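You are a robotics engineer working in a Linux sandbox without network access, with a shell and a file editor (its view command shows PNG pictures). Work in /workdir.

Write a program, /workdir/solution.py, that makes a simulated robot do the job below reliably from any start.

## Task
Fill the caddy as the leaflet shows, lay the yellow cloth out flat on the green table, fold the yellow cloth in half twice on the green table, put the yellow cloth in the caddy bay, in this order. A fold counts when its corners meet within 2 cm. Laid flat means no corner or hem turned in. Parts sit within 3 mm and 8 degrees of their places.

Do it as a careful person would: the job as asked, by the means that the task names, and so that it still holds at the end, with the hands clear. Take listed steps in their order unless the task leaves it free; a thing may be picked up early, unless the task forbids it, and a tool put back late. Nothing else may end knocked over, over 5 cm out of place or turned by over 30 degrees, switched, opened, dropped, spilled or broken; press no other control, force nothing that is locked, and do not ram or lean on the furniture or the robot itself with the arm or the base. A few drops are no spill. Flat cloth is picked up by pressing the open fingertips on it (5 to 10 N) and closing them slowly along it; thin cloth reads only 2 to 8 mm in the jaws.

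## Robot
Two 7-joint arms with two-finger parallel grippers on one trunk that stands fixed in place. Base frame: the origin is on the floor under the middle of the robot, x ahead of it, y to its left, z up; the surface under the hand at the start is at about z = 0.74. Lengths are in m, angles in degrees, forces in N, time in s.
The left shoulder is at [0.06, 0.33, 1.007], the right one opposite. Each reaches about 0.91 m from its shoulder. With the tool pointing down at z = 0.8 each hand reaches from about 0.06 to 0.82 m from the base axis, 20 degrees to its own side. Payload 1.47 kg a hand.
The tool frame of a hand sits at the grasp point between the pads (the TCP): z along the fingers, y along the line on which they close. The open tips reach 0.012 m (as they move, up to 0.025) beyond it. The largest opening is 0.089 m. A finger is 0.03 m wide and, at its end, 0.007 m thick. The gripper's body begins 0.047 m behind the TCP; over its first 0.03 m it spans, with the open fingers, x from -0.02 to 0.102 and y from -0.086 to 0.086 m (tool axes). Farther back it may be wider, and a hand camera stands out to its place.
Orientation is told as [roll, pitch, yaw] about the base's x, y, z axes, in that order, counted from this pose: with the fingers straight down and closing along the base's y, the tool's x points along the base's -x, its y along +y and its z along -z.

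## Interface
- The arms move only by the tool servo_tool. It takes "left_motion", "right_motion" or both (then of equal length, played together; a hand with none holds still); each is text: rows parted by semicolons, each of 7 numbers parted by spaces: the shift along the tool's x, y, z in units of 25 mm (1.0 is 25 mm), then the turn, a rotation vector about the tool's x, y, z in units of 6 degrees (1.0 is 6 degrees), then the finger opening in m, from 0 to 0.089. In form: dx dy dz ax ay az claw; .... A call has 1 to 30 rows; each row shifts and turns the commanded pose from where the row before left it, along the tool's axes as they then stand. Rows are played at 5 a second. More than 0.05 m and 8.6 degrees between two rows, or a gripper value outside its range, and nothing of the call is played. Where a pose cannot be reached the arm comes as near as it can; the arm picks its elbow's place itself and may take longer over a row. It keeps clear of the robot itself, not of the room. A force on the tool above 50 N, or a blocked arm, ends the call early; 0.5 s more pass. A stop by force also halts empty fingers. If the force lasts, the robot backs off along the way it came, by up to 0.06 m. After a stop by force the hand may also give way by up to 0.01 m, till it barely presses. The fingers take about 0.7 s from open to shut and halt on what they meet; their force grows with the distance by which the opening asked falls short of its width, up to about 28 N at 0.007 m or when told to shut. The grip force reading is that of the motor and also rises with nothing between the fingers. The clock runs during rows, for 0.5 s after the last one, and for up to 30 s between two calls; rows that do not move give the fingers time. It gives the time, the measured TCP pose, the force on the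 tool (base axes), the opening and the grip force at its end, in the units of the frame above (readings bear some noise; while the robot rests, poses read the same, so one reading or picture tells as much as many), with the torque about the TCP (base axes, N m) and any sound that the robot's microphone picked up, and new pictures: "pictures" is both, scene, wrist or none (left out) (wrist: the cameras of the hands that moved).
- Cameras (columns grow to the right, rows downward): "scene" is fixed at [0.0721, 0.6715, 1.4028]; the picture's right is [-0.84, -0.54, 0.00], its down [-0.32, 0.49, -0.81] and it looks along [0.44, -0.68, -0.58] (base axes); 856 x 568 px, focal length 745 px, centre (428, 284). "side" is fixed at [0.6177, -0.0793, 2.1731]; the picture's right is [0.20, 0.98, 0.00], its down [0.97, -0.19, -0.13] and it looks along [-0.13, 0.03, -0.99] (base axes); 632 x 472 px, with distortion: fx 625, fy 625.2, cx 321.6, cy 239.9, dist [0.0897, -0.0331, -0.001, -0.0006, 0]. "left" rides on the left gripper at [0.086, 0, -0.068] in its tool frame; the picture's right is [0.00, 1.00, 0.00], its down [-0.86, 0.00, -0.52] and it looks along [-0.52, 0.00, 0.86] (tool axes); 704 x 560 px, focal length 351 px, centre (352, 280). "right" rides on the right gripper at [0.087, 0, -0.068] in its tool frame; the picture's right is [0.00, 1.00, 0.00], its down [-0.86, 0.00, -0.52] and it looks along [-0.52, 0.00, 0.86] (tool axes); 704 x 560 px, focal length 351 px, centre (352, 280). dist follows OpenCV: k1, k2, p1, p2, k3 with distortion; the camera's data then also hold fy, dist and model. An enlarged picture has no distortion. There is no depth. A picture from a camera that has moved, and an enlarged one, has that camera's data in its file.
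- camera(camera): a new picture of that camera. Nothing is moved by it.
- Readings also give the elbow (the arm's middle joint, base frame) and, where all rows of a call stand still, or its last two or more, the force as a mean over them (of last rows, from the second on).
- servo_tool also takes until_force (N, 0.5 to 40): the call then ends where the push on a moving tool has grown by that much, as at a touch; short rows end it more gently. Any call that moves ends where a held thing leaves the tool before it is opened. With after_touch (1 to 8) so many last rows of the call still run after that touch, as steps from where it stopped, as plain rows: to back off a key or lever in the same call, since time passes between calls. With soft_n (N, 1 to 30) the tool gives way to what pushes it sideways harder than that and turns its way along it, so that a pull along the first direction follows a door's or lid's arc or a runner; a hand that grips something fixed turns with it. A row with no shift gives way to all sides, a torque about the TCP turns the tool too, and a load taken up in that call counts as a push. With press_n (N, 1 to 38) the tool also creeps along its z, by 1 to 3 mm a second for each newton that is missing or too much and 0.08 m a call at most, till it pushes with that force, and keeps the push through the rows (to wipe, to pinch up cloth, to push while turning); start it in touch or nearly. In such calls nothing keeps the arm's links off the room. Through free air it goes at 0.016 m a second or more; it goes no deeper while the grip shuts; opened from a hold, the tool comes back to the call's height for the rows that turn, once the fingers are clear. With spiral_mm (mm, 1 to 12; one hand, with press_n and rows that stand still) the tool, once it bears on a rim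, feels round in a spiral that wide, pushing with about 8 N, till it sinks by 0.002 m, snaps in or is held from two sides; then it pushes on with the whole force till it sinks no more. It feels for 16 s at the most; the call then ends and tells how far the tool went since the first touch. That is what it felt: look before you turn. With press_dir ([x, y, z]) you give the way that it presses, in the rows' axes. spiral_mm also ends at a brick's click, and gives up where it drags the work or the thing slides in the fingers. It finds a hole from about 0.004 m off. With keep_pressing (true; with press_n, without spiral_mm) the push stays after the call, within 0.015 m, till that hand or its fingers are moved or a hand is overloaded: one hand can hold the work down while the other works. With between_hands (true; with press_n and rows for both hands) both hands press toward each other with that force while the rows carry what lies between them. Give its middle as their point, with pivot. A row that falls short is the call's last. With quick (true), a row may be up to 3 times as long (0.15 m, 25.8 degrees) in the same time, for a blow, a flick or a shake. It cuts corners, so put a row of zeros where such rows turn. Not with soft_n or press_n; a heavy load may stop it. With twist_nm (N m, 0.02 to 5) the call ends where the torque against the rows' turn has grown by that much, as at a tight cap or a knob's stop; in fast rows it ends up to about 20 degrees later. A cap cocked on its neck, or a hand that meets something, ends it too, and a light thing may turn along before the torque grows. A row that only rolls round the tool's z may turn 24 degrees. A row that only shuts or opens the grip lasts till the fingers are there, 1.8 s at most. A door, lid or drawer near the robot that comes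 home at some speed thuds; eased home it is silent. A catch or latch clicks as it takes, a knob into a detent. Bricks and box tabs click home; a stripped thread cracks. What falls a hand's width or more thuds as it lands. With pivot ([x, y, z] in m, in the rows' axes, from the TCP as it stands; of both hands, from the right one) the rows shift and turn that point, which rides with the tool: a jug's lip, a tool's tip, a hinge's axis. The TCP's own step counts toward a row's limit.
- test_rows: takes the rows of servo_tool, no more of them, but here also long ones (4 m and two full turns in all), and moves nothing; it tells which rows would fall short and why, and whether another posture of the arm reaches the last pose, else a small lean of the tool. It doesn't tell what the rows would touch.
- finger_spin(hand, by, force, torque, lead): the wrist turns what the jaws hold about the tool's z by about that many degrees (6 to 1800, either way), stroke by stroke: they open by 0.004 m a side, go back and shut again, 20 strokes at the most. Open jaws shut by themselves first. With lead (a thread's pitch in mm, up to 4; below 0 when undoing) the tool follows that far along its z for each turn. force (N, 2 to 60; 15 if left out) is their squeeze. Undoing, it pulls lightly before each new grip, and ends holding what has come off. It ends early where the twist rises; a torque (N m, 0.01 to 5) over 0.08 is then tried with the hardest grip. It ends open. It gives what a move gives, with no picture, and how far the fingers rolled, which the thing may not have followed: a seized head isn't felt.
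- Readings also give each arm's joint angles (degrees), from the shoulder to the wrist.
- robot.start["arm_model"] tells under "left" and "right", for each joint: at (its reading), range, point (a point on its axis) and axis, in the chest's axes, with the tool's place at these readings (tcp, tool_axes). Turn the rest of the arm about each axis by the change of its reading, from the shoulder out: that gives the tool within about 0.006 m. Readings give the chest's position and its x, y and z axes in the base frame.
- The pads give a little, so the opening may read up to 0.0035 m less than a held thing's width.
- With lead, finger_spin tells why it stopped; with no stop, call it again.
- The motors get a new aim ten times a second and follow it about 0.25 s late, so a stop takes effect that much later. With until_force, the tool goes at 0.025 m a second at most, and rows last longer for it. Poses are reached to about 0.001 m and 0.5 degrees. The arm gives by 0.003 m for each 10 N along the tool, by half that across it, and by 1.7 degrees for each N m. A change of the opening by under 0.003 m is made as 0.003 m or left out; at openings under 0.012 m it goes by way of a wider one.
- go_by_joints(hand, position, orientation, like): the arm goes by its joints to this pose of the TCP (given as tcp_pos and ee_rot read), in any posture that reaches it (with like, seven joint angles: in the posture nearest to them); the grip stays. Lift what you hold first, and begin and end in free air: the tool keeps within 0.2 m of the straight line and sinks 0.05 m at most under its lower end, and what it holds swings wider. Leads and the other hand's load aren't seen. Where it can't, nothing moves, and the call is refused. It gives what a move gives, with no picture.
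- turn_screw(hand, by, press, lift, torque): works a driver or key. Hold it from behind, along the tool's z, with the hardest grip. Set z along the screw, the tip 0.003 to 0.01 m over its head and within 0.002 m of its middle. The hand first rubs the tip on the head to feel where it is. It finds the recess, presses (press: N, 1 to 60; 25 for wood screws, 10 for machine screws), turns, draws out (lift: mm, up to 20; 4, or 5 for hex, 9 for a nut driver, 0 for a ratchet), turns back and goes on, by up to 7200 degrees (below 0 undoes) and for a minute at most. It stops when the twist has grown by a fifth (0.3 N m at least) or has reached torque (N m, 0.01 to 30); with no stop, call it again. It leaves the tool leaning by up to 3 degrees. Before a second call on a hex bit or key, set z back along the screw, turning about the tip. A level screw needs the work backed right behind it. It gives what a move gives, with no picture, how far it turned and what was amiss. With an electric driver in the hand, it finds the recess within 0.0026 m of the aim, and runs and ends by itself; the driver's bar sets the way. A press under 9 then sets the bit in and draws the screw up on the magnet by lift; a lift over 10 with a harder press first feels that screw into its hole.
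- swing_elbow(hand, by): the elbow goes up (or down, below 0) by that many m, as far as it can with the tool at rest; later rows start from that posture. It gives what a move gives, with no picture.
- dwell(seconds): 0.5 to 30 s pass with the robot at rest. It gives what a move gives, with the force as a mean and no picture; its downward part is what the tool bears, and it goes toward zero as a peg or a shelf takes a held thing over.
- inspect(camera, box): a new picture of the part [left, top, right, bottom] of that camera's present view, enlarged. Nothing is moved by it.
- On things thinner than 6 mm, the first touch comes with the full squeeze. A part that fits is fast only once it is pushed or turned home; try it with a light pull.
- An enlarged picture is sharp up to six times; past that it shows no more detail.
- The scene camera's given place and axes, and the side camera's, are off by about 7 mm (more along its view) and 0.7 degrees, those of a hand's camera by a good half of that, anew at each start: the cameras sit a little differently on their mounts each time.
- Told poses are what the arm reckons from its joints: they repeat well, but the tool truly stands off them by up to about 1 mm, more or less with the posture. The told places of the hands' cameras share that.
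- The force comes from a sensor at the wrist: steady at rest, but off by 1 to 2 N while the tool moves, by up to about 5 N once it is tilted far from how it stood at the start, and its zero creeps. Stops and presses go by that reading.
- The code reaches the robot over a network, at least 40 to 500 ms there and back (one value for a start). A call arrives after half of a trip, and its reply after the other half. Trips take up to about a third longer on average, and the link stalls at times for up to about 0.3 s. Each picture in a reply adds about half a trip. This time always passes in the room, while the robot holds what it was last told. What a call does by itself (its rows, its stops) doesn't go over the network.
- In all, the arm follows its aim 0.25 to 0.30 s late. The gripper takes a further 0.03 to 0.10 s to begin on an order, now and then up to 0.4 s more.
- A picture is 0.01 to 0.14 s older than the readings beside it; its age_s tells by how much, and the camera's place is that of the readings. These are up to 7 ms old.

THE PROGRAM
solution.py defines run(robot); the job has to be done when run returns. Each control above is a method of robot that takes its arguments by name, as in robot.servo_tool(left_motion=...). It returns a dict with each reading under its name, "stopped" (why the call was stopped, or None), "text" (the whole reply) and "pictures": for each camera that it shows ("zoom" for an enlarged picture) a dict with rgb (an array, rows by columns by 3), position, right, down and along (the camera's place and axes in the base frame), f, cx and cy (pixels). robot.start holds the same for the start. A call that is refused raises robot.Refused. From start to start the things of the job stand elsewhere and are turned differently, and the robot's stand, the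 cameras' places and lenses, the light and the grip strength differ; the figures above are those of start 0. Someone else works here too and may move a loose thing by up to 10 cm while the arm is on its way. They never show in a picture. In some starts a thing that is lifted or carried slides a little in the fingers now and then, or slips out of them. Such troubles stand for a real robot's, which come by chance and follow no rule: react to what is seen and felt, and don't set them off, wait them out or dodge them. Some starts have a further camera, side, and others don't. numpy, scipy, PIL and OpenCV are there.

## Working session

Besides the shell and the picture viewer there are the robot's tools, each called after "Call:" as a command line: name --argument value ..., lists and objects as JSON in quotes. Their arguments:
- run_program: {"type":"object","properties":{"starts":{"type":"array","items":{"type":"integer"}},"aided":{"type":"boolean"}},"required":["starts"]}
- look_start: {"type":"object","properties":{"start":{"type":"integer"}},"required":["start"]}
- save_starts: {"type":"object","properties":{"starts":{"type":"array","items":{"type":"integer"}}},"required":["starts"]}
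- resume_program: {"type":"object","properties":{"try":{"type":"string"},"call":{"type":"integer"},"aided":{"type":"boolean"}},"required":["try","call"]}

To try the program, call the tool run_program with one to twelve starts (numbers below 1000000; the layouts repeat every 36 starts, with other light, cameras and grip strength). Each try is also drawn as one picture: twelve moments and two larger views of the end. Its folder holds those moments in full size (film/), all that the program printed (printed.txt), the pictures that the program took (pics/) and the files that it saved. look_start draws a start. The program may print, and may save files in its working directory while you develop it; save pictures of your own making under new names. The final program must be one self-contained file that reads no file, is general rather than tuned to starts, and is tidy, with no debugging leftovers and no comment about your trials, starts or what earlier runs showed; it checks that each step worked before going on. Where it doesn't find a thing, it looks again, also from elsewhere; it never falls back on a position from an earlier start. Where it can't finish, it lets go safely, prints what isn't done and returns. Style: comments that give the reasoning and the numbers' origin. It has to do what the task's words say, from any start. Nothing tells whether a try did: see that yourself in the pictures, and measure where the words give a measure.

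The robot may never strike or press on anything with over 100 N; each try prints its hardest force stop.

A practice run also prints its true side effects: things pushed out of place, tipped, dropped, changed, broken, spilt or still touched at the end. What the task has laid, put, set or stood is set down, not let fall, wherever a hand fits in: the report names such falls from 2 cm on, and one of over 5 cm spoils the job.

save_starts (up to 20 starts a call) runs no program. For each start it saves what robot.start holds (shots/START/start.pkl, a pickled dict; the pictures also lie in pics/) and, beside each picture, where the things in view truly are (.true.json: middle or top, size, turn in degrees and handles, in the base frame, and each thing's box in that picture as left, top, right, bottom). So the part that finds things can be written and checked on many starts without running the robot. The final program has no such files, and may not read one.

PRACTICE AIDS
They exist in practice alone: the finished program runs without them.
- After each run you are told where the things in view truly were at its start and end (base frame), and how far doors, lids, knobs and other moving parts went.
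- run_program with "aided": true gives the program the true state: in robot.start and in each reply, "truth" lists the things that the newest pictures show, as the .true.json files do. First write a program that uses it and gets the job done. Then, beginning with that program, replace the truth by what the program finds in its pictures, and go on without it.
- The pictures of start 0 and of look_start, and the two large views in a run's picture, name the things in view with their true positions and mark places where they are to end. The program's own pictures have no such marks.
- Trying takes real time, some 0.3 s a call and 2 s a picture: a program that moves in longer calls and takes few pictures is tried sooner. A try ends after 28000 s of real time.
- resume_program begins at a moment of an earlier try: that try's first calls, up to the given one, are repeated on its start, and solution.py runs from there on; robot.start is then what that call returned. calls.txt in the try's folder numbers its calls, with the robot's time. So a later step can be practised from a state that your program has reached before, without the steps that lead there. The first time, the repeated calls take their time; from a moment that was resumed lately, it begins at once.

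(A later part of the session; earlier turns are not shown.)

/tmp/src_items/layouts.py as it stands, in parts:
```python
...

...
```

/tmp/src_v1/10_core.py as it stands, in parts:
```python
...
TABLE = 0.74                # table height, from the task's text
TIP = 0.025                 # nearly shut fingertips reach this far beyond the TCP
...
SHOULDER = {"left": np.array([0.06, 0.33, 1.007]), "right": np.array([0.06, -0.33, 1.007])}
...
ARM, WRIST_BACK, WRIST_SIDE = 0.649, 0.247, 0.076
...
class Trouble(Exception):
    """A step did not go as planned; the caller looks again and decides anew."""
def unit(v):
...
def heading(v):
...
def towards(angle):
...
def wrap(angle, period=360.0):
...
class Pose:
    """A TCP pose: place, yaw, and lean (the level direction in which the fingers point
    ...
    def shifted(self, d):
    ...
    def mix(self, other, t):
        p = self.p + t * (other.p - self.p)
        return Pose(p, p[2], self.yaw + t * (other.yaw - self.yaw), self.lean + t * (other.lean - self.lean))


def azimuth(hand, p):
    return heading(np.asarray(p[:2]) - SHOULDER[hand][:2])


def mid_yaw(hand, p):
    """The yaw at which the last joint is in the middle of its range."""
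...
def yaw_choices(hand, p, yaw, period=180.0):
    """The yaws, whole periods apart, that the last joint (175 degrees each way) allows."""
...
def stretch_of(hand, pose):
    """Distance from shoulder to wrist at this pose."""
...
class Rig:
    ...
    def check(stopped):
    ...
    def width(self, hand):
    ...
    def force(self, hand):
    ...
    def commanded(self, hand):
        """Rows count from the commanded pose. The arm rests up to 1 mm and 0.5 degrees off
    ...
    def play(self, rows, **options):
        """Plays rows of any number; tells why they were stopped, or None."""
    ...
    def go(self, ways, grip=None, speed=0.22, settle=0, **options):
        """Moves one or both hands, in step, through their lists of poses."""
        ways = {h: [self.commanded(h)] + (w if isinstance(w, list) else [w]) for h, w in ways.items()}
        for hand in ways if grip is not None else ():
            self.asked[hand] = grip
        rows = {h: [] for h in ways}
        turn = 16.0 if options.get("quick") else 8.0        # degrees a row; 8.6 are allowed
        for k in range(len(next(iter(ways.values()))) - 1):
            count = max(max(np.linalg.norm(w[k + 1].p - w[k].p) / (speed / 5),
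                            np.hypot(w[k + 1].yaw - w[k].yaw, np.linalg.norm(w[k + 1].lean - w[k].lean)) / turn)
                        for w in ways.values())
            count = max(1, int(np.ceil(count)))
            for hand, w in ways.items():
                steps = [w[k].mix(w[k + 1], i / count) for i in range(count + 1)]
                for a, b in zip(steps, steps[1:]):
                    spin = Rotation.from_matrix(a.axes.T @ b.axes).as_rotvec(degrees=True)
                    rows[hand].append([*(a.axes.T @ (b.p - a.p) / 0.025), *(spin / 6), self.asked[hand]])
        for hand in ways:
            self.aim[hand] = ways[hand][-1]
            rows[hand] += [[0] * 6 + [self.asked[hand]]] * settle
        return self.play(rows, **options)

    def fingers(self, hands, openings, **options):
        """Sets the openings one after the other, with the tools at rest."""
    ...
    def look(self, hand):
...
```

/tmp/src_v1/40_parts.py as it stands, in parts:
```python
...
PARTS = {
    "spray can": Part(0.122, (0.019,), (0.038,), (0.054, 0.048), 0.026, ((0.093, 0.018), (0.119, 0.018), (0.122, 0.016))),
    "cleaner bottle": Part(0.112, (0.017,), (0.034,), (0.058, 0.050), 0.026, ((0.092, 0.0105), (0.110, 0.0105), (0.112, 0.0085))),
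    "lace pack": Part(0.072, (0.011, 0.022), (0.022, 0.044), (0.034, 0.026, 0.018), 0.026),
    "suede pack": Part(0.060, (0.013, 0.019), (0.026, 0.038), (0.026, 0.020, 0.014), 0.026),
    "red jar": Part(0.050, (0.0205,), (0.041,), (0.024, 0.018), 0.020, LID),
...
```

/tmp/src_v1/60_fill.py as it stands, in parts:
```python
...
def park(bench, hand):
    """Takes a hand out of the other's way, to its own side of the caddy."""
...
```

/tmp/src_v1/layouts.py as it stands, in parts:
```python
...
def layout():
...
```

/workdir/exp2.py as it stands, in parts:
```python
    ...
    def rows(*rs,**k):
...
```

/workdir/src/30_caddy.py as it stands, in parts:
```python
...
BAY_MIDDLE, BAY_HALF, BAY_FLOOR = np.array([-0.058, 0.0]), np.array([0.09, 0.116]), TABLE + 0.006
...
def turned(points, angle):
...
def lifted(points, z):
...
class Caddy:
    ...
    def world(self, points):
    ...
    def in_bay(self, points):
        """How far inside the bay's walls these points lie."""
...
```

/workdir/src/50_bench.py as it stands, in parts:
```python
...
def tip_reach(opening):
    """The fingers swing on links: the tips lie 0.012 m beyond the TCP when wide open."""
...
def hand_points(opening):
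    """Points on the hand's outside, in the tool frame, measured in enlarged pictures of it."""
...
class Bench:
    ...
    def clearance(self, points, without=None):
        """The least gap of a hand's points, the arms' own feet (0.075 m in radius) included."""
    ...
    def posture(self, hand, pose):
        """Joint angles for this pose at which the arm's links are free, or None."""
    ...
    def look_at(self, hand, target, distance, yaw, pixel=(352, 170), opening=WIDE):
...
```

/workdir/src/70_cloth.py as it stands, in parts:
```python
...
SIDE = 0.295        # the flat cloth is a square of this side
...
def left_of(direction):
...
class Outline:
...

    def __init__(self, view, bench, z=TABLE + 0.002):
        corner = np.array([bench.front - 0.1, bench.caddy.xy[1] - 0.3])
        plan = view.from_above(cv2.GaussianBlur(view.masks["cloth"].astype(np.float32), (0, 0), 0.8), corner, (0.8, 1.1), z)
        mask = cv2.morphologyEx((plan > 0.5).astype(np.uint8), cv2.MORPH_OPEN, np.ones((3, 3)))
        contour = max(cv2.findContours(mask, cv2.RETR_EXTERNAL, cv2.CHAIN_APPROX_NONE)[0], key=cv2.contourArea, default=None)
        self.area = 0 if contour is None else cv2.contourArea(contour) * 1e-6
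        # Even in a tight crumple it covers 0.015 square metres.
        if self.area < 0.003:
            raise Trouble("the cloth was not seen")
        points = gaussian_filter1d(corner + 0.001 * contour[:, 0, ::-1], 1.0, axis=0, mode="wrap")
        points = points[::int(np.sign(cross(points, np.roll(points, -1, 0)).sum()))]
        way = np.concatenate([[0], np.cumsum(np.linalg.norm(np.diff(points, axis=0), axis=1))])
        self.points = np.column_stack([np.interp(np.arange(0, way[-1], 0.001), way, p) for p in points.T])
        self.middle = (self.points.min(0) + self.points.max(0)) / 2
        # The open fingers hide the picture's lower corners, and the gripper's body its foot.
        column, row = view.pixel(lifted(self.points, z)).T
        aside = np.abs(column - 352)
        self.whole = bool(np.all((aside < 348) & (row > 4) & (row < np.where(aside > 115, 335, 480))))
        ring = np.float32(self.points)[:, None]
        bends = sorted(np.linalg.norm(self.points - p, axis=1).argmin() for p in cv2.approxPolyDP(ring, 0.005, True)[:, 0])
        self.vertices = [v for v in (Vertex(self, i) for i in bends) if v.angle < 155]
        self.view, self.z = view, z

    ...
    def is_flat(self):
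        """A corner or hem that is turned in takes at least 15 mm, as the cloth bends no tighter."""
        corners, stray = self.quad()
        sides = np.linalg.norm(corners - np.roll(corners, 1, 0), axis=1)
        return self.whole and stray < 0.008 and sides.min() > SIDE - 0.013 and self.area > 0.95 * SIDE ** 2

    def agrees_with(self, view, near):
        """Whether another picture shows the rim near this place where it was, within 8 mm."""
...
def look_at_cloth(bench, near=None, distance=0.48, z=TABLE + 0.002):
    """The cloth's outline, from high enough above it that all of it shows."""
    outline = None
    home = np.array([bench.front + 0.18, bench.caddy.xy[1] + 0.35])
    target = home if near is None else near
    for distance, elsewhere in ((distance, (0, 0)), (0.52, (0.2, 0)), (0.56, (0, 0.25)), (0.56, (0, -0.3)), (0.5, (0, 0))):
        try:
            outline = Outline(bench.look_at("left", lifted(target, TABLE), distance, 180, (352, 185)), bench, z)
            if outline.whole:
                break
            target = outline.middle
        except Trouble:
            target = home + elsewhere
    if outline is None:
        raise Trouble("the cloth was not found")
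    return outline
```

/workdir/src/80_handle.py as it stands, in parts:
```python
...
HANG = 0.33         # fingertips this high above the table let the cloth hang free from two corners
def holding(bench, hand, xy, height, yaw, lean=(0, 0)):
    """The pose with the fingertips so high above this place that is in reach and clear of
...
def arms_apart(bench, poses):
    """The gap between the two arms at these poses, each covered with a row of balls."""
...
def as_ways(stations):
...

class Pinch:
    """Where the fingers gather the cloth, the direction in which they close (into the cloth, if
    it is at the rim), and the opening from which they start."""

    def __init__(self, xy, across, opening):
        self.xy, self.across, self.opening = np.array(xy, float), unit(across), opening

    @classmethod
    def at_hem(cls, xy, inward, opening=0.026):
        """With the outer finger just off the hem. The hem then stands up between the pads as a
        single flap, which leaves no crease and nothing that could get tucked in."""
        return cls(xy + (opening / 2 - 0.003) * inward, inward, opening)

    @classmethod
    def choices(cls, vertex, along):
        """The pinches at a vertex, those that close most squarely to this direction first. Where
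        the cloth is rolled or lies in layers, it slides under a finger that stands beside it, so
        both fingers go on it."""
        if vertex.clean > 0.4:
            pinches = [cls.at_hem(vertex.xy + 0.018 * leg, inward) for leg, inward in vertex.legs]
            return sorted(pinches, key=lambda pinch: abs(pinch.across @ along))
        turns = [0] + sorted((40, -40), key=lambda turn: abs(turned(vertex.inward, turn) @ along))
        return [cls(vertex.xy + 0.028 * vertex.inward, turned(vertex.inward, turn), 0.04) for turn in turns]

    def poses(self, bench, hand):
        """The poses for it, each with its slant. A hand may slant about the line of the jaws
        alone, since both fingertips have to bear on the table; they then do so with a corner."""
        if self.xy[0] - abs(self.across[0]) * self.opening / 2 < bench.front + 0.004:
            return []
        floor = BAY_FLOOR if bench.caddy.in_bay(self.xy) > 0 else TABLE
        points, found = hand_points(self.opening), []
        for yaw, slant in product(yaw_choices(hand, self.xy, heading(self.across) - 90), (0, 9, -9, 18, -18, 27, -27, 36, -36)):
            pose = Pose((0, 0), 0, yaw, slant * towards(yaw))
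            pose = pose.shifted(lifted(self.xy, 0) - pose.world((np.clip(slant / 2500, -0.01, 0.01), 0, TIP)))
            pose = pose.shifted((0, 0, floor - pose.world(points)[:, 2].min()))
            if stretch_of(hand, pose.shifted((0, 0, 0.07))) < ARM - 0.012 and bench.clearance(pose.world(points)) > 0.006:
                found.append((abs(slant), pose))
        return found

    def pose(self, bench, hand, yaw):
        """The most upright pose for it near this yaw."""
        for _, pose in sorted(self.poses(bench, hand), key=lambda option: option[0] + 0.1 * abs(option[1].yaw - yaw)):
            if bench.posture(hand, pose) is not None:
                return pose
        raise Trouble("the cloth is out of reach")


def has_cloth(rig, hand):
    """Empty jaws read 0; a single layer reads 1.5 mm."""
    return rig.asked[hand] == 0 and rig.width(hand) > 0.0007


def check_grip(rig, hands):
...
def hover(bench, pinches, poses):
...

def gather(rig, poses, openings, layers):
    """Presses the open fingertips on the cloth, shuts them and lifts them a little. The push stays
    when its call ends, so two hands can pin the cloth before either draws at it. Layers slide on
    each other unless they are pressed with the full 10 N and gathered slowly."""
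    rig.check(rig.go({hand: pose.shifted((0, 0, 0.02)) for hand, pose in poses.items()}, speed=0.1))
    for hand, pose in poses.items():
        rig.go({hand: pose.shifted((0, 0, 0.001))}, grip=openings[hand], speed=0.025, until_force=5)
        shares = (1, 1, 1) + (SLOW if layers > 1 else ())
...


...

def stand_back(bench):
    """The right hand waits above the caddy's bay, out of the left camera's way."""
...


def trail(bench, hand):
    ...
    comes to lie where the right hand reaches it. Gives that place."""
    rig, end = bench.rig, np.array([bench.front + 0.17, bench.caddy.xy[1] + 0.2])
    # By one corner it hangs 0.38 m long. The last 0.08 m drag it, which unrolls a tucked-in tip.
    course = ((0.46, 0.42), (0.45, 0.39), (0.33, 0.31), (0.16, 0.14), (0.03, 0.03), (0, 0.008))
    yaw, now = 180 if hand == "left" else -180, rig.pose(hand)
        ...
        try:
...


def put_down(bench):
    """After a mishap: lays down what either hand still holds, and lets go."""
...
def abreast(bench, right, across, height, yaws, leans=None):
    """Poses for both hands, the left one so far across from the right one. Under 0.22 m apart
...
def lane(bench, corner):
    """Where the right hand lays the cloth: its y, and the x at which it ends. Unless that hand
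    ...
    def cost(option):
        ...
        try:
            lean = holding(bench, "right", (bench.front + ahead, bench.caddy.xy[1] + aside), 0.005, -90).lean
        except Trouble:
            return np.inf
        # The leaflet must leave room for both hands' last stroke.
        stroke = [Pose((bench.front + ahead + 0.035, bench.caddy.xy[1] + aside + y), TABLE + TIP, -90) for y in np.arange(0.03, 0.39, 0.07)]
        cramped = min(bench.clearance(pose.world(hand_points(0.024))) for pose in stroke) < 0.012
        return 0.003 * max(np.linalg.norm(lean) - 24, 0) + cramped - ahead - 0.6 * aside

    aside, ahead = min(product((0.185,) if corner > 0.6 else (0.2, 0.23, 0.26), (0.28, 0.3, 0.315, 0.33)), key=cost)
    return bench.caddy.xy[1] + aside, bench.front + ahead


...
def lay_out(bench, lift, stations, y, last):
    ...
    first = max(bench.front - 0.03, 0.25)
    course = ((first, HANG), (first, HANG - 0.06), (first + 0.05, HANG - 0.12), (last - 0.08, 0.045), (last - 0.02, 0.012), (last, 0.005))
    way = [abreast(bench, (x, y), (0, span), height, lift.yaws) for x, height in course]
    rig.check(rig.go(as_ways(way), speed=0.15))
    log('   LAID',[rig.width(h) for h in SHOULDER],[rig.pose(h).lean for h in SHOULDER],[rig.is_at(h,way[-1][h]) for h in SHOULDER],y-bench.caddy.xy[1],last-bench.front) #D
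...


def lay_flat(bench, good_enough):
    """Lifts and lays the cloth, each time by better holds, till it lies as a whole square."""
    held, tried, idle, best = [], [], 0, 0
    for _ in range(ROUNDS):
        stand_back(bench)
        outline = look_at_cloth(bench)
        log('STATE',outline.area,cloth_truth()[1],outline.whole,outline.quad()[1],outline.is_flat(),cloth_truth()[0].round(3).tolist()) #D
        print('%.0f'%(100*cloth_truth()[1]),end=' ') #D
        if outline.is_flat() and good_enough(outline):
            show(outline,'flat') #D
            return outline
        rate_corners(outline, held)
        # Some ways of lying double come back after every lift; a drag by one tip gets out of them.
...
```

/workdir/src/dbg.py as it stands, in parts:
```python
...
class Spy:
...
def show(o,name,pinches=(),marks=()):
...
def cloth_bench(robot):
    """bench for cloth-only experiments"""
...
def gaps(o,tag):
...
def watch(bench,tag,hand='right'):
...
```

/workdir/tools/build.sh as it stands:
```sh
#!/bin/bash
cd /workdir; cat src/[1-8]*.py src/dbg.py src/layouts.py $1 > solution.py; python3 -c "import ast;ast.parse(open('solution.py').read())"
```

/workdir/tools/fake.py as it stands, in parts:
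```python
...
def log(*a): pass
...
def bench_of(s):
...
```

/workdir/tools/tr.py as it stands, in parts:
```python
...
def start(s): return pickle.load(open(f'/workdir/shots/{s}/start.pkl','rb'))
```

```bash
cd /workdir && cp -r src /tmp/src_v2 && python3 - <<'EOF'
import re
p='src/10_core.py'; s=open(p).read()
s=s.replace('''                for a, b in zip(steps, steps[1:]):
                    spin = Rotation.from_matrix(a.axes.T @ b.axes).as_rotvec(degrees=True)
                    rows[hand].append([*(a.axes.T @ (b.p - a.p) / 0.025), *(spin / 6), self.asked[hand]])
''','''                rows[hand] += [a.row_to(b, self.asked[hand]) for a, b in zip(steps, steps[1:])]
''')
s=s.replace('''self.lean + t * (other.lean - self.lean))
''','''self.lean + t * (other.lean - self.lean))

    def row_to(self, other, opening):
        """The servo's row, in its units of 25 mm and 6 degrees."""
        spin = Rotation.from_matrix(self.axes.T @ other.axes).as_rotvec(degrees=True)
        return [*(self.axes.T @ (other.p - self.p) / 0.025), *(spin / 6), opening]
''')
open(p,'w').write(s)

p='src/80_handle.py'; s=open(p).read()
a=s.index('class Pinch:'); b=s.index('def has_cloth')
s=s[:a]+'''class Pinch:
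    """Where the fingers gather the cloth, the direction in which they close (into the cloth, if
    it is at the rim), and the opening from which they start. With both fingers on the cloth,
    friction draws up the top layer alone. At a hem of so many layers, the inner finger pins them
    and stands still while the outer one pushes them all up against it."""

    def __init__(self, xy, across, opening, layers=0):
        self.xy, self.across, self.opening, self.layers = np.array(xy, float), unit(across), opening, layers

    @classmethod
    def at_hem(cls, xy, inward, layers=1, opening=None):
        """With the outer finger 5 mm off the hem."""
        opening = opening or HEM_OPEN
        return cls(xy + (opening / 2 - 0.005) * inward, inward, opening, layers)

    @classmethod
    def choices(cls, vertex, along):
        """The pinches at a vertex, those that close most squarely to this direction first. Where
        the cloth is rolled or lies in an unknown number of layers, both fingers go on it."""
        if vertex.clean > 0.4:
            pinches = [cls.at_hem(vertex.xy + HEM_IN * leg, inward) for leg, inward in vertex.legs]
            return sorted(pinches, key=lambda pinch: abs(pinch.across @ along))
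        turns = [0] + sorted((40, -40), key=lambda turn: abs(turned(vertex.inward, turn) @ along))
        return [cls(vertex.xy + 0.028 * vertex.inward, turned(vertex.inward, turn), 0.04) for turn in turns]

    def tilt(self, opening):
        """The lean that keeps the outer finger on the table; a pressed layer is 1.5 mm thick."""
        return min(np.degrees(0.0015 * self.layers / (opening + 0.009)), 13) * self.across

    def poses(self, bench, hand):
        """The poses for it, each with its slant. A hand may slant about the line of the jaws
        alone, since both fingertips have to bear; they then do so with a corner."""
        if self.xy[0] - abs(self.across[0]) * self.opening / 2 < bench.front + 0.004:
            return []
        floor = BAY_FLOOR if bench.caddy.in_bay(self.xy) > 0 else TABLE
        points, found = hand_points(self.opening), []
        for yaw, slant in product(yaw_choices(hand, self.xy, heading(self.across) - 90), (0, 9, -9, 18, -18, 27, -27, 36, -36)):
            pose = Pose((0, 0), 0, yaw, slant * towards(yaw) + self.tilt(self.opening))
            pose = pose.shifted(lifted(self.xy, 0) - pose.world((np.clip(slant / 2500, -0.01, 0.01), 0, TIP)))
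            pose = pose.shifted((0, 0, floor - pose.world(points)[:, 2].min()))
            if stretch_of(hand, pose.shifted((0, 0, 0.07))) < ARM - 0.012 and bench.clearance(pose.world(points)) > 0.006:
                found.append((abs(slant), pose))
        return found

    def pose(self, bench, hand, yaw):
        """The most upright pose for it near this yaw."""
        for _, pose in sorted(self.poses(bench, hand), key=lambda option: option[0] + 0.1 * abs(option[1].yaw - yaw)):
            if bench.posture(hand, pose) is not None:
                return pose
        raise Trouble("the cloth is out of reach")

    def closing(self, pose):
        """Rows that narrow the jaws round the inner fingertip. The arm follows a row later than
        the fingers do, so its part comes a row earlier."""
        side = np.sign(pose.axes[:2, 1] @ self.across)
        pin = pose.world((0, side * self.opening / 2, tip_reach(self.opening)))
        openings, poses = [*np.arange(self.opening, 0.0119, -0.004), 0.008], []
        for opening in openings:
            step = Pose((0, 0), 0, pose.yaw, pose.lean + self.tilt(opening) - self.tilt(self.opening))
            poses.append(step.shifted(pin - step.world((0, side * opening / 2, tip_reach(opening)))))
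        return [a.row_to(b, opening) for a, b, opening in zip(poses, poses[1:], openings)]


'''+s[b:]
a=s.index('def gather('); b=s.index('def stand_back')
s=s[:a]+'''def gather(rig, pinches, poses):
    """Presses the open fingertips on the cloth with 7 N, shuts them and lifts them a little. The
    push stays when its call ends, so two hands can pin the cloth before either draws at it."""
    press = {hand: {"press_n": 7, "press_dir": [float(v) for v in pose.axes.T @ (0, 0, -1)]} for hand, pose in poses.items()}
    rig.check(rig.go({hand: pose.shifted((0, 0, 0.02)) for hand, pose in poses.items()}, speed=0.1))
    for hand, pose in poses.items():
        rig.go({hand: pose.shifted((0, 0, 0.001))}, grip=pinches[hand].opening, speed=0.025, until_force=5)
        rig.fingers([hand], [pinches[hand].opening] * 3, **press[hand])
    for hand, pose in poses.items():
        if pinches[hand].layers:
            rig.play({hand: pinches[hand].closing(pose)}, **press[hand])
    rig.fingers(list(poses), [0.0])
    log('   SHUT',[(h,rig.width(h),rig.now[h+'_grasp_force'],float(rig.force(h)[2])) for h in poses]) #D
    # Friction on the table may stall the fingers; they close fully once the push is off.
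    rig.go({hand: [rig.pose(hand).shifted((0, 0, up)) for up in (0.004, 0.004, 0.022)] for hand in poses}, speed=0.05)
    rig.aim.update({hand: None for hand in poses})


def take_hold(bench, pinches, poses, deeper=0.012):
    """Pinches the cloth from above; a hand that comes up empty tries again, farther in."""
    rig, empty = bench.rig, poses
    gather(rig, pinches, poses)
    log('   GRIP',[(h,rig.width(h),rig.now[h+'_grasp_force'],pinches[h].opening,pinches[h].layers,round(np.linalg.norm(poses[h].lean))) for h in poses]) #D
    for _ in range(2):
        empty = {hand: pose.shifted(lifted(deeper * pinches[hand].across, 0)) for hand, pose in empty.items() if not has_cloth(rig, hand)}
        if empty and min(bench.clearance(pose.world(hand_points(0.045))) for pose in empty.values()) > 0.002:
            for hand in empty:
                rig.fingers([hand], [pinches[hand].opening] * 2)
            gather(rig, pinches, empty)
            log('   REGRIP',[(h,rig.width(h),rig.now[h+'_grasp_force']) for h in empty]) #D
    check_grip(rig, poses)


def release(rig, hands, outward, sweep=0.04):
    """The gathered cloth stands doubled between the fingers. The front one makes way for it to
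    spring open, while the rear one stays and then strokes it flat on its way out."""
    rig.fingers(hands, [0.014] * 3)
    for ahead, up, opening in ((0.015, tip_reach(0.04) - TIP, 0.04), (sweep, 0, 0.04), (0, 0.05, 0.055)):
        rig.go({hand: rig.commanded(hand).shifted(lifted(ahead * outward, up)) for hand in hands}, grip=opening,
               speed=0.05 if ahead else 0.12, settle=ahead < 0.02)


'''+s[b:]
s=s.replace('''        try:
            lean = holding(bench, "right", (bench.front + ahead, bench.caddy.xy[1] + aside), 0.005, -90).lean''','''        try:
            lean = holding(bench, "right", (bench.front + ahead + 0.055, bench.caddy.xy[1] + aside), 0.003, -90).lean''')
s=s.replace('bench.front + ahead + 0.035, bench','bench.front + ahead + 0.055, bench').replace('pose.world(hand_points(0.024))) for pose in stroke) < 0.012','pose.world(hand_points(0.04))) for pose in stroke) < 0.006')
s=s.replace('(0.28, 0.3, 0.315, 0.33)','(0.265, 0.28, 0.295, 0.31)').replace('np.linalg.norm(lean) - 24, 0)','np.linalg.norm(lean) - 28, 0)')
s=s.replace('''    course = ((first, HANG), (first, HANG - 0.06), (first + 0.05, HANG - 0.12), (last - 0.08, 0.045), (last - 0.02, 0.012), (last, 0.005))
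    way = [abreast(bench, (x, y), (0, span), height, lift.yaws) for x, height in course]
''','''    course = ((first, HANG), (first, HANG - 0.06), (first + 0.05, HANG - 0.12), (last - 0.08, 0.045), (last - 0.02, 0.012))
    way = [abreast(bench, (x, y), (0, span), height, lift.yaws) for x, height in course]
    # The hands end with the lean that their last stroke needs.
    way.append({hand: pose.shifted((-0.055, 0, 0)) for hand, pose in abreast(bench, (last + 0.055, y), (0, span), LOW, lift.yaws).items()})
''')
s=s.replace("(0.03, 0.03), (0, 0.008))","(0.03, 0.03), (0, 0.006))").replace("bench.caddy.xy[1] + 0.2])","bench.caddy.xy[1] + 0.22])")
s=s.replace('''    for _ in range(ROUNDS):
        stand_back(bench)
        outline''','''    for _ in range(ROUNDS):
        try:
            stand_back(bench)
        except Trouble as trouble:
            log('TROUBLE SB',str(trouble)); print('!SB',end=' ') #D
            rig = bench.rig
            rig.fingers(list(SHOULDER), [0.07] * 3)
            stand_back(bench)
        outline''')
open(p,'w').write(s)

p='src/70_cloth.py'; s=open(p).read()
s=s.replace("stray < 0.008 and sides.min() > SIDE - 0.013","stray < 0.011 and sides.min() > SIDE - 0.015")
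s=s.replace("z=TABLE + 0.002):\n    \"\"\"The cloth's outline, from","z=TABLE + 0.002, hand=\"left\"):\n    \"\"\"The cloth's outline, from").replace('bench.look_at("left", lifted(target, TABLE), distance, 180,','bench.look_at(hand, lifted(target, TABLE), distance, mid_yaw(hand, SHOULDER[hand] + (1, 0, 0)),')
open(p,'w').write(s)
EOF
cat > src/85_fold.py <<'EOF'


# ---------------------------------------------------------------- folding it and putting it away

def corners_from(outline, direction):
    """The outline's four corners, anticlockwise; the first two end the side that faces this way."""
    corners = outline.quad()[0]
    return np.roll(corners, -np.argmax((corners + np.roll(corners, -1, 0)) @ direction), 0)


class Carry:
    """Takes hold of cloth that lies neatly, carries the held part along a way that is planned
    beforehand, and lets go with a stroke in this direction."""

    def __init__(self, bench, pinches, poses, way, direction, sweep):
        self.pinches, self.poses, self.way, self.direction, self.sweep = pinches, poses, way, direction, sweep
        if len(pinches) == 2 and min(arms_apart(bench, poses) for poses in [poses] + way) < 0.01:
            raise Trouble("the arms would meet")

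    def make(self, bench, outline):
        rig, hand = bench.rig, min(self.pinches)
        show(outline,'carry',self.pinches.values()) #D
        hover(bench, self.pinches, self.poses)
        if not outline.agrees_with(rig.look(hand), self.pinches[hand].xy):
            raise Trouble("the cloth is not where it was")
        take_hold(bench, self.pinches, self.poses, 0.002)
        for part in (self.way[:2], self.way[2:]):
            rig.check(rig.go(as_ways(part), speed=0.1, settle=1))
            check_grip(rig, self.pinches)
            if hand=='left' and len(self.pinches)==1: watch(bench,'held',hand) #D
        release(rig, list(self.pinches), self.direction, self.sweep)


def first_fold(bench, outline):
    """Both hands take the cloth up along its middle line, so that the halves hang side by side
    with their corners together, and lay it down with that line leading."""
    near_left, near_right, far_right, far_left = corners_from(outline, towards(180))
    right, left = (near_right + far_right) / 2, (near_left + far_left) / 2
    along = unit(left - right)
    direction = FOLD1 * left_of(along)
    pinches = {"right": Pinch(right + 0.02 * along, direction, 0.036), "left": Pinch(left - 0.02 * along, direction, 0.036)}
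    poses = {"right": pinches["right"].pose(bench, "right", -90), "left": pinches["left"].pose(bench, "left", 270)}
    # A half hangs 0.13 m below the fingertips. The last 0.03 m drag it straight. The strip is to
    # end abreast of the caddy's bay, and square to it.
    end = np.array([bench.front + 0.16 - FOLD1 * 0.057, max((left[1] + right[1]) / 2, bench.caddy.xy[1] + 0.325)])
    course = ((0.18, 0.15), (0.16, 0.13), (0.1, 0.085), (0.04, 0.03), (0, 0.006))
    half, turn = np.linalg.norm(pinches["left"].xy - pinches["right"].xy) / 2, wrap(90 - heading(along))
    way = [{hand: holding(bench, hand, pinches[hand].xy, 0.12, pose.yaw, pose.lean) for hand, pose in poses.items()}]
    way += [{hand: holding(bench, hand, end + (FOLD1 * back, side * half), height, poses[hand].yaw + turn)
             for hand, side in (("right", -1), ("left", 1))} for back, height in course]
    return Carry(bench, pinches, poses, way, np.array([-FOLD1, 0]), 0.025)


def second_fold(bench, outline):
    """Two hands don't fit side by side on the strip, but it is stiff enough to be turned over
    by the middle of its end. That leaves the new fold facing the caddy."""
    a, b, c, d = corners_from(outline, towards(-90))
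    pinch, direction = Pinch.at_hem((a + b) / 2, left_of(b - a) / np.linalg.norm(b - a), 2, END_OPEN), left_of(unit(c - d))
    pose = pinch.pose(bench, "left", 180)
    # The fingers hold it as far from its end as the inner one stood, less the last closing.
    held = pinch.opening - 0.005
    first, last = (a + b) / 2 + held * pinch.across, (c + d) / 2 - (held - 0.002) * direction
    turn = wrap(heading(direction) - heading(pinch.across))
    # The arch stays inside the half circle that the free cloth allows, so the lower half is not drawn.
    way = [{"left": holding(bench, "left", first + t * (last - first), height, pose.yaw + t * turn)}
           for t, height in ((0.15, 0.065), (0.5, 0.09), (0.8, 0.06), (0.97, 0.018), (1, 0.009))]
    return Carry(bench, {"left": pinch}, {"left": pose}, way, direction, 0.05)


def can_fold(bench, outline):
    try:
        return bool(first_fold(bench, outline))
    except Trouble:
        return False


def into_bay(bench, outline, hand):
    """Takes the folded cloth by its closed edge, which holds all four layers, and draws it low
    over the caddy's wall into the bay, so that it trails flat behind the hand."""
    caddy = bench.caddy
    a, b = corners_from(outline, towards(-90))[:2]
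    pinch = Pinch.at_hem((a + b) / 2, left_of(unit(b - a)), 4, END_OPEN)
    pose = pinch.pose(bench, hand, 180 if hand == "left" else -180)
    yaw = pose.yaw + wrap(caddy.angle - pose.yaw, 180)
    # The hand ends 0.075 m short of the far wall, which leaves room for its last stroke.
    course = ((0.17, 0.07), (0.09, 0.07), (0.02, 0.055), (-0.03, 0.028), (-0.041, 0.016))
    way = [holding(bench, hand, pinch.xy, 0.045, pose.yaw)]
    way += [holding(bench, hand, caddy.world(BAY_MIDDLE + (0, y)), height, yaw) for y, height in course]
    return Carry(bench, {hand: pinch}, {hand: pose}, [{hand: pose} for pose in way], towards(caddy.angle - 90), 0.015)
EOF
cat > exp4.py <<'EOF'

ROUNDS=9
def look_folded(bench,near,tag,z=TABLE+0.005,hand='left'):
    if hand=='left': stand_back(bench)
    o=look_at_cloth(bench,near,0.4,z,hand); gaps(o,tag); return o
def run(robot):
    global SPY,VAR,HEM_OPEN,HEM_IN,LOW,FOLD1,END_OPEN
    SPY=robot=Spy(robot); VAR=layout()
    HEM_OPEN=0.036; HEM_IN=0.018 if VAR%2 else 0.035; LOW=0.0035; FOLD1=1 if VAR%4<2 else -1; END_OPEN=0.044 if VAR%3 else 0.036
    try:
        bench=cloth_bench(robot); c=bench.caddy.xy
        o=lay_flat(bench,lambda o:can_fold(bench,o))
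        first_fold(bench,o).make(bench,o); o=look_folded(bench,np.array([bench.front+0.16,c[1]+0.33]),'F1')
        second_fold(bench,o).make(bench,o); o=look_folded(bench,np.array([bench.front+0.16,c[1]+0.4]),'F2')
        try: plan=into_bay(bench,o,'left'); park(bench,'right'); h='left'
        except Trouble: plan=into_bay(bench,o,'right'); park(bench,'left'); h='right'
        plan.make(bench,o); o=look_at_cloth(bench,bench.caddy.world(BAY_MIDDLE),0.34,BAY_FLOOR+0.005,h); gaps(o,'BAY'); show(o,'bay')
    except Trouble as t: print('TROUBLE',t); put_down(bench)
EOF
grep -n "def park" -A14 src/60_fill.py; grep -n "BAY_\|def in_bay" -A1 src/30_caddy.py | head -30
cat > /tmp/t.py <<'EOF'
exec(open('/workdir/tools/fake.py').read())
HEM_OPEN=0.036; HEM_IN=0.018; LOW=0.0035; END_OPEN=0.044
class O:
    def __init__(s,m,hx,hy,a=0): s.c=m+turned(np.array([[-hx,-hy],[hx,-hy],[hx,hy],[-hx,hy]]),a)
    def quad(s): return s.c,0
for s in range(36):
    b=bench_of(s); b.stowed=set(PARTS); b.spots={}; c=b.caddy.xy; y,last=lane(b,1); r=[s,round(y-c[1],3),round(last-b.front,3)]
    def T(f):
        try: k=f(); return 'ok%d'%max(np.linalg.norm(p.lean) for w in [k.poses]+k.way for p in w.values())+('' if all(b.posture(h,p) is not None for w in k.way for h,p in w.items()) else '?')
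        except Trouble as t: return str(t)[:14]
    for FOLD1 in(1,-1): r+=[T(lambda:first_fold(b,O(np.array([last+0.03-0.1475,y+0.13]),.1475,.1475,a))) for a in (0,10)]
    r.append(T(lambda:second_fold(b,O(np.array([b.front+0.16,c[1]+0.325]),.073,.1475))))
    r+=[T(lambda:into_bay(b,O(np.array([b.front+0.16,c[1]+0.4]),.073,.071),h)) for h in('left','right')]
    print(*r)
EOF
python3 /tmp/t.py
```

```text
98:def park(bench, hand):
99-    """Takes a hand out of the other's way, to its own side of the caddy."""
100-    side = 1 if hand == "left" else -1
101-    xy = (0.42, side * max(0.3, side * bench.caddy.xy[1] + (0.42 if hand == "left" else 0.12)))
102-    bench.travel(hand, Pose(xy, 1.06, mid_yaw(hand, xy) - side * 90))
103-
104-
105-def get_bearings(bench):
106-    """Finds the caddy, the leaflet and the table's edges, and sets both hand cameras right."""
107-    rig = bench.rig
108-    views = search_caddy(bench)[1:]
109-    bench.leaflet = find_leaflet(views, bench.caddy)
110-    park(bench, "left")
111-    views = calibrate(bench, "right")
112-    bench.leaflet = find_leaflet(views, bench.caddy) or bench.leaflet
10:BAY_MIDDLE, BAY_HALF, BAY_FLOOR = np.array([-0.058, 0.0]), np.array([0.09, 0.116]), TABLE + 0.006
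11-NEAR_ROW, FAR_ROW = 0.06225, 0.12375
--
60:    def in_bay(self, points):
61-        """How far inside the bay's walls these points lie."""
62:        return (BAY_HALF - np.abs(self.local(points) - BAY_MIDDLE)).min(-1)
63-
0 0.185 0.31 ok0 ok0 ok0 ok0 ok3 ok6 ok6
1 0.185 0.28 ok16 ok16 ok8 ok7 ok3 ok6 the cloth is o
2 0.185 0.295 ok16 ok16 ok3 ok3 ok3 ok6 ok27
3 0.185 0.28 ok24 ok24 ok11 ok11 ok3 ok6 the cloth is o
4 0.185 0.31 ok0 ok0 ok0 ok0 ok3 ok6 ok6
5 0.185 0.31 ok16 ok16 ok4 ok4 ok3 ok6 ok19
6 0.185 0.295 ok8 ok8 ok0 ok0 ok3 ok6 ok11
7 0.185 0.31 ok16 ok16 ok4 ok4 ok3 ok6 ok19
8 0.185 0.31 ok4 ok4 ok0 ok0 ok3 ok6 ok6
9 0.185 0.31 ok16 ok16 ok4 ok4 ok3 ok6 ok19
10 0.185 0.31 ok4 ok4 ok0 ok0 ok3 ok6 ok6
11 0.185 0.295 ok16 ok16 ok3 ok3 ok3 ok6 ok27
12 0.185 0.31 ok4 ok4 ok0 ok0 ok3 ok6 ok6
13 0.185 0.295 ok16 ok16 ok3 ok3 ok3 ok6 ok27
14 0.185 0.295 ok16 ok16 ok3 ok3 ok3 ok6 ok27
15 0.185 0.295 ok16 ok16 ok3 ok3 ok3 ok6 ok27
16 0.185 0.31 ok0 ok0 ok0 ok0 ok3 ok6 ok11
17 0.185 0.31 ok0 ok0 ok0 ok0 ok3 ok6 ok6
18 0.185 0.31 ok12 ok12 ok0 ok0 ok3 ok6 ok11
19 0.185 0.31 ok8 ok8 ok0 ok0 ok3 ok6 ok11
20 0.185 0.31 ok0 ok0 ok0 ok0 ok3 ok6 ok6
21 0.185 0.31 ok0 ok0 ok0 ok0 ok3 ok6 ok6
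22 0.185 0.31 ok0 ok0 ok0 ok0 ok3 ok40 ok6
23 0.185 0.28 ok24 ok24 ok11 ok11 ok3 ok6 the cloth is o
24 0.185 0.28 ok24 ok24 ok11 ok11 ok3 ok6 the cloth is o
25 0.185 0.28 ok4 ok3 ok0 ok0 ok3 ok6 ok6
26 0.185 0.295 ok16 ok16 ok3 ok3 ok3 ok6 ok27
27 0.185 0.31 ok0 ok0 ok0 ok0 ok3 ok6 ok6
28 0.185 0.31 ok7 ok7 ok0 ok0 ok3 ok6 ok19
29 0.185 0.295 ok0 ok0 ok0 ok0 ok3 ok6 ok6
30 0.185 0.31 ok0 ok0 ok0 ok0 ok3 ok6 ok6
31 0.185 0.265 ok23 ok23 ok12 ok12 ok3 ok6 ok36
32 0.185 0.265 ok31 ok31 ok16 ok18 ok3 ok6 the cloth is o
33 0.185 0.295 ok16 ok16 ok3 ok3 ok3 ok6 ok27
34 0.185 0.28 ok23 ok23 ok8 ok9 ok3 ok6 the cloth is o
35 0.185 0.31 ok0 ok0 ok0 ok0 ok3 ok6 ok11
```

```bash
cd /workdir && python3 - <<'EOF'
s=open('exp4.py').read()
s=s.replace("""        try: plan=into_bay(bench,o,'left'); park(bench,'right'); h='left'
        except Trouble: plan=into_bay(bench,o,'right'); park(bench,'left'); h='right'
""","""        h='left' if c[1]>-0.25 else 'right'; plan=into_bay(bench,o,h); park(bench,'right' if h=='left' else 'left')
""")
open('exp4.py','w').write(s)
EOF
tools/build.sh exp4.py
```

```text
(no output)
```

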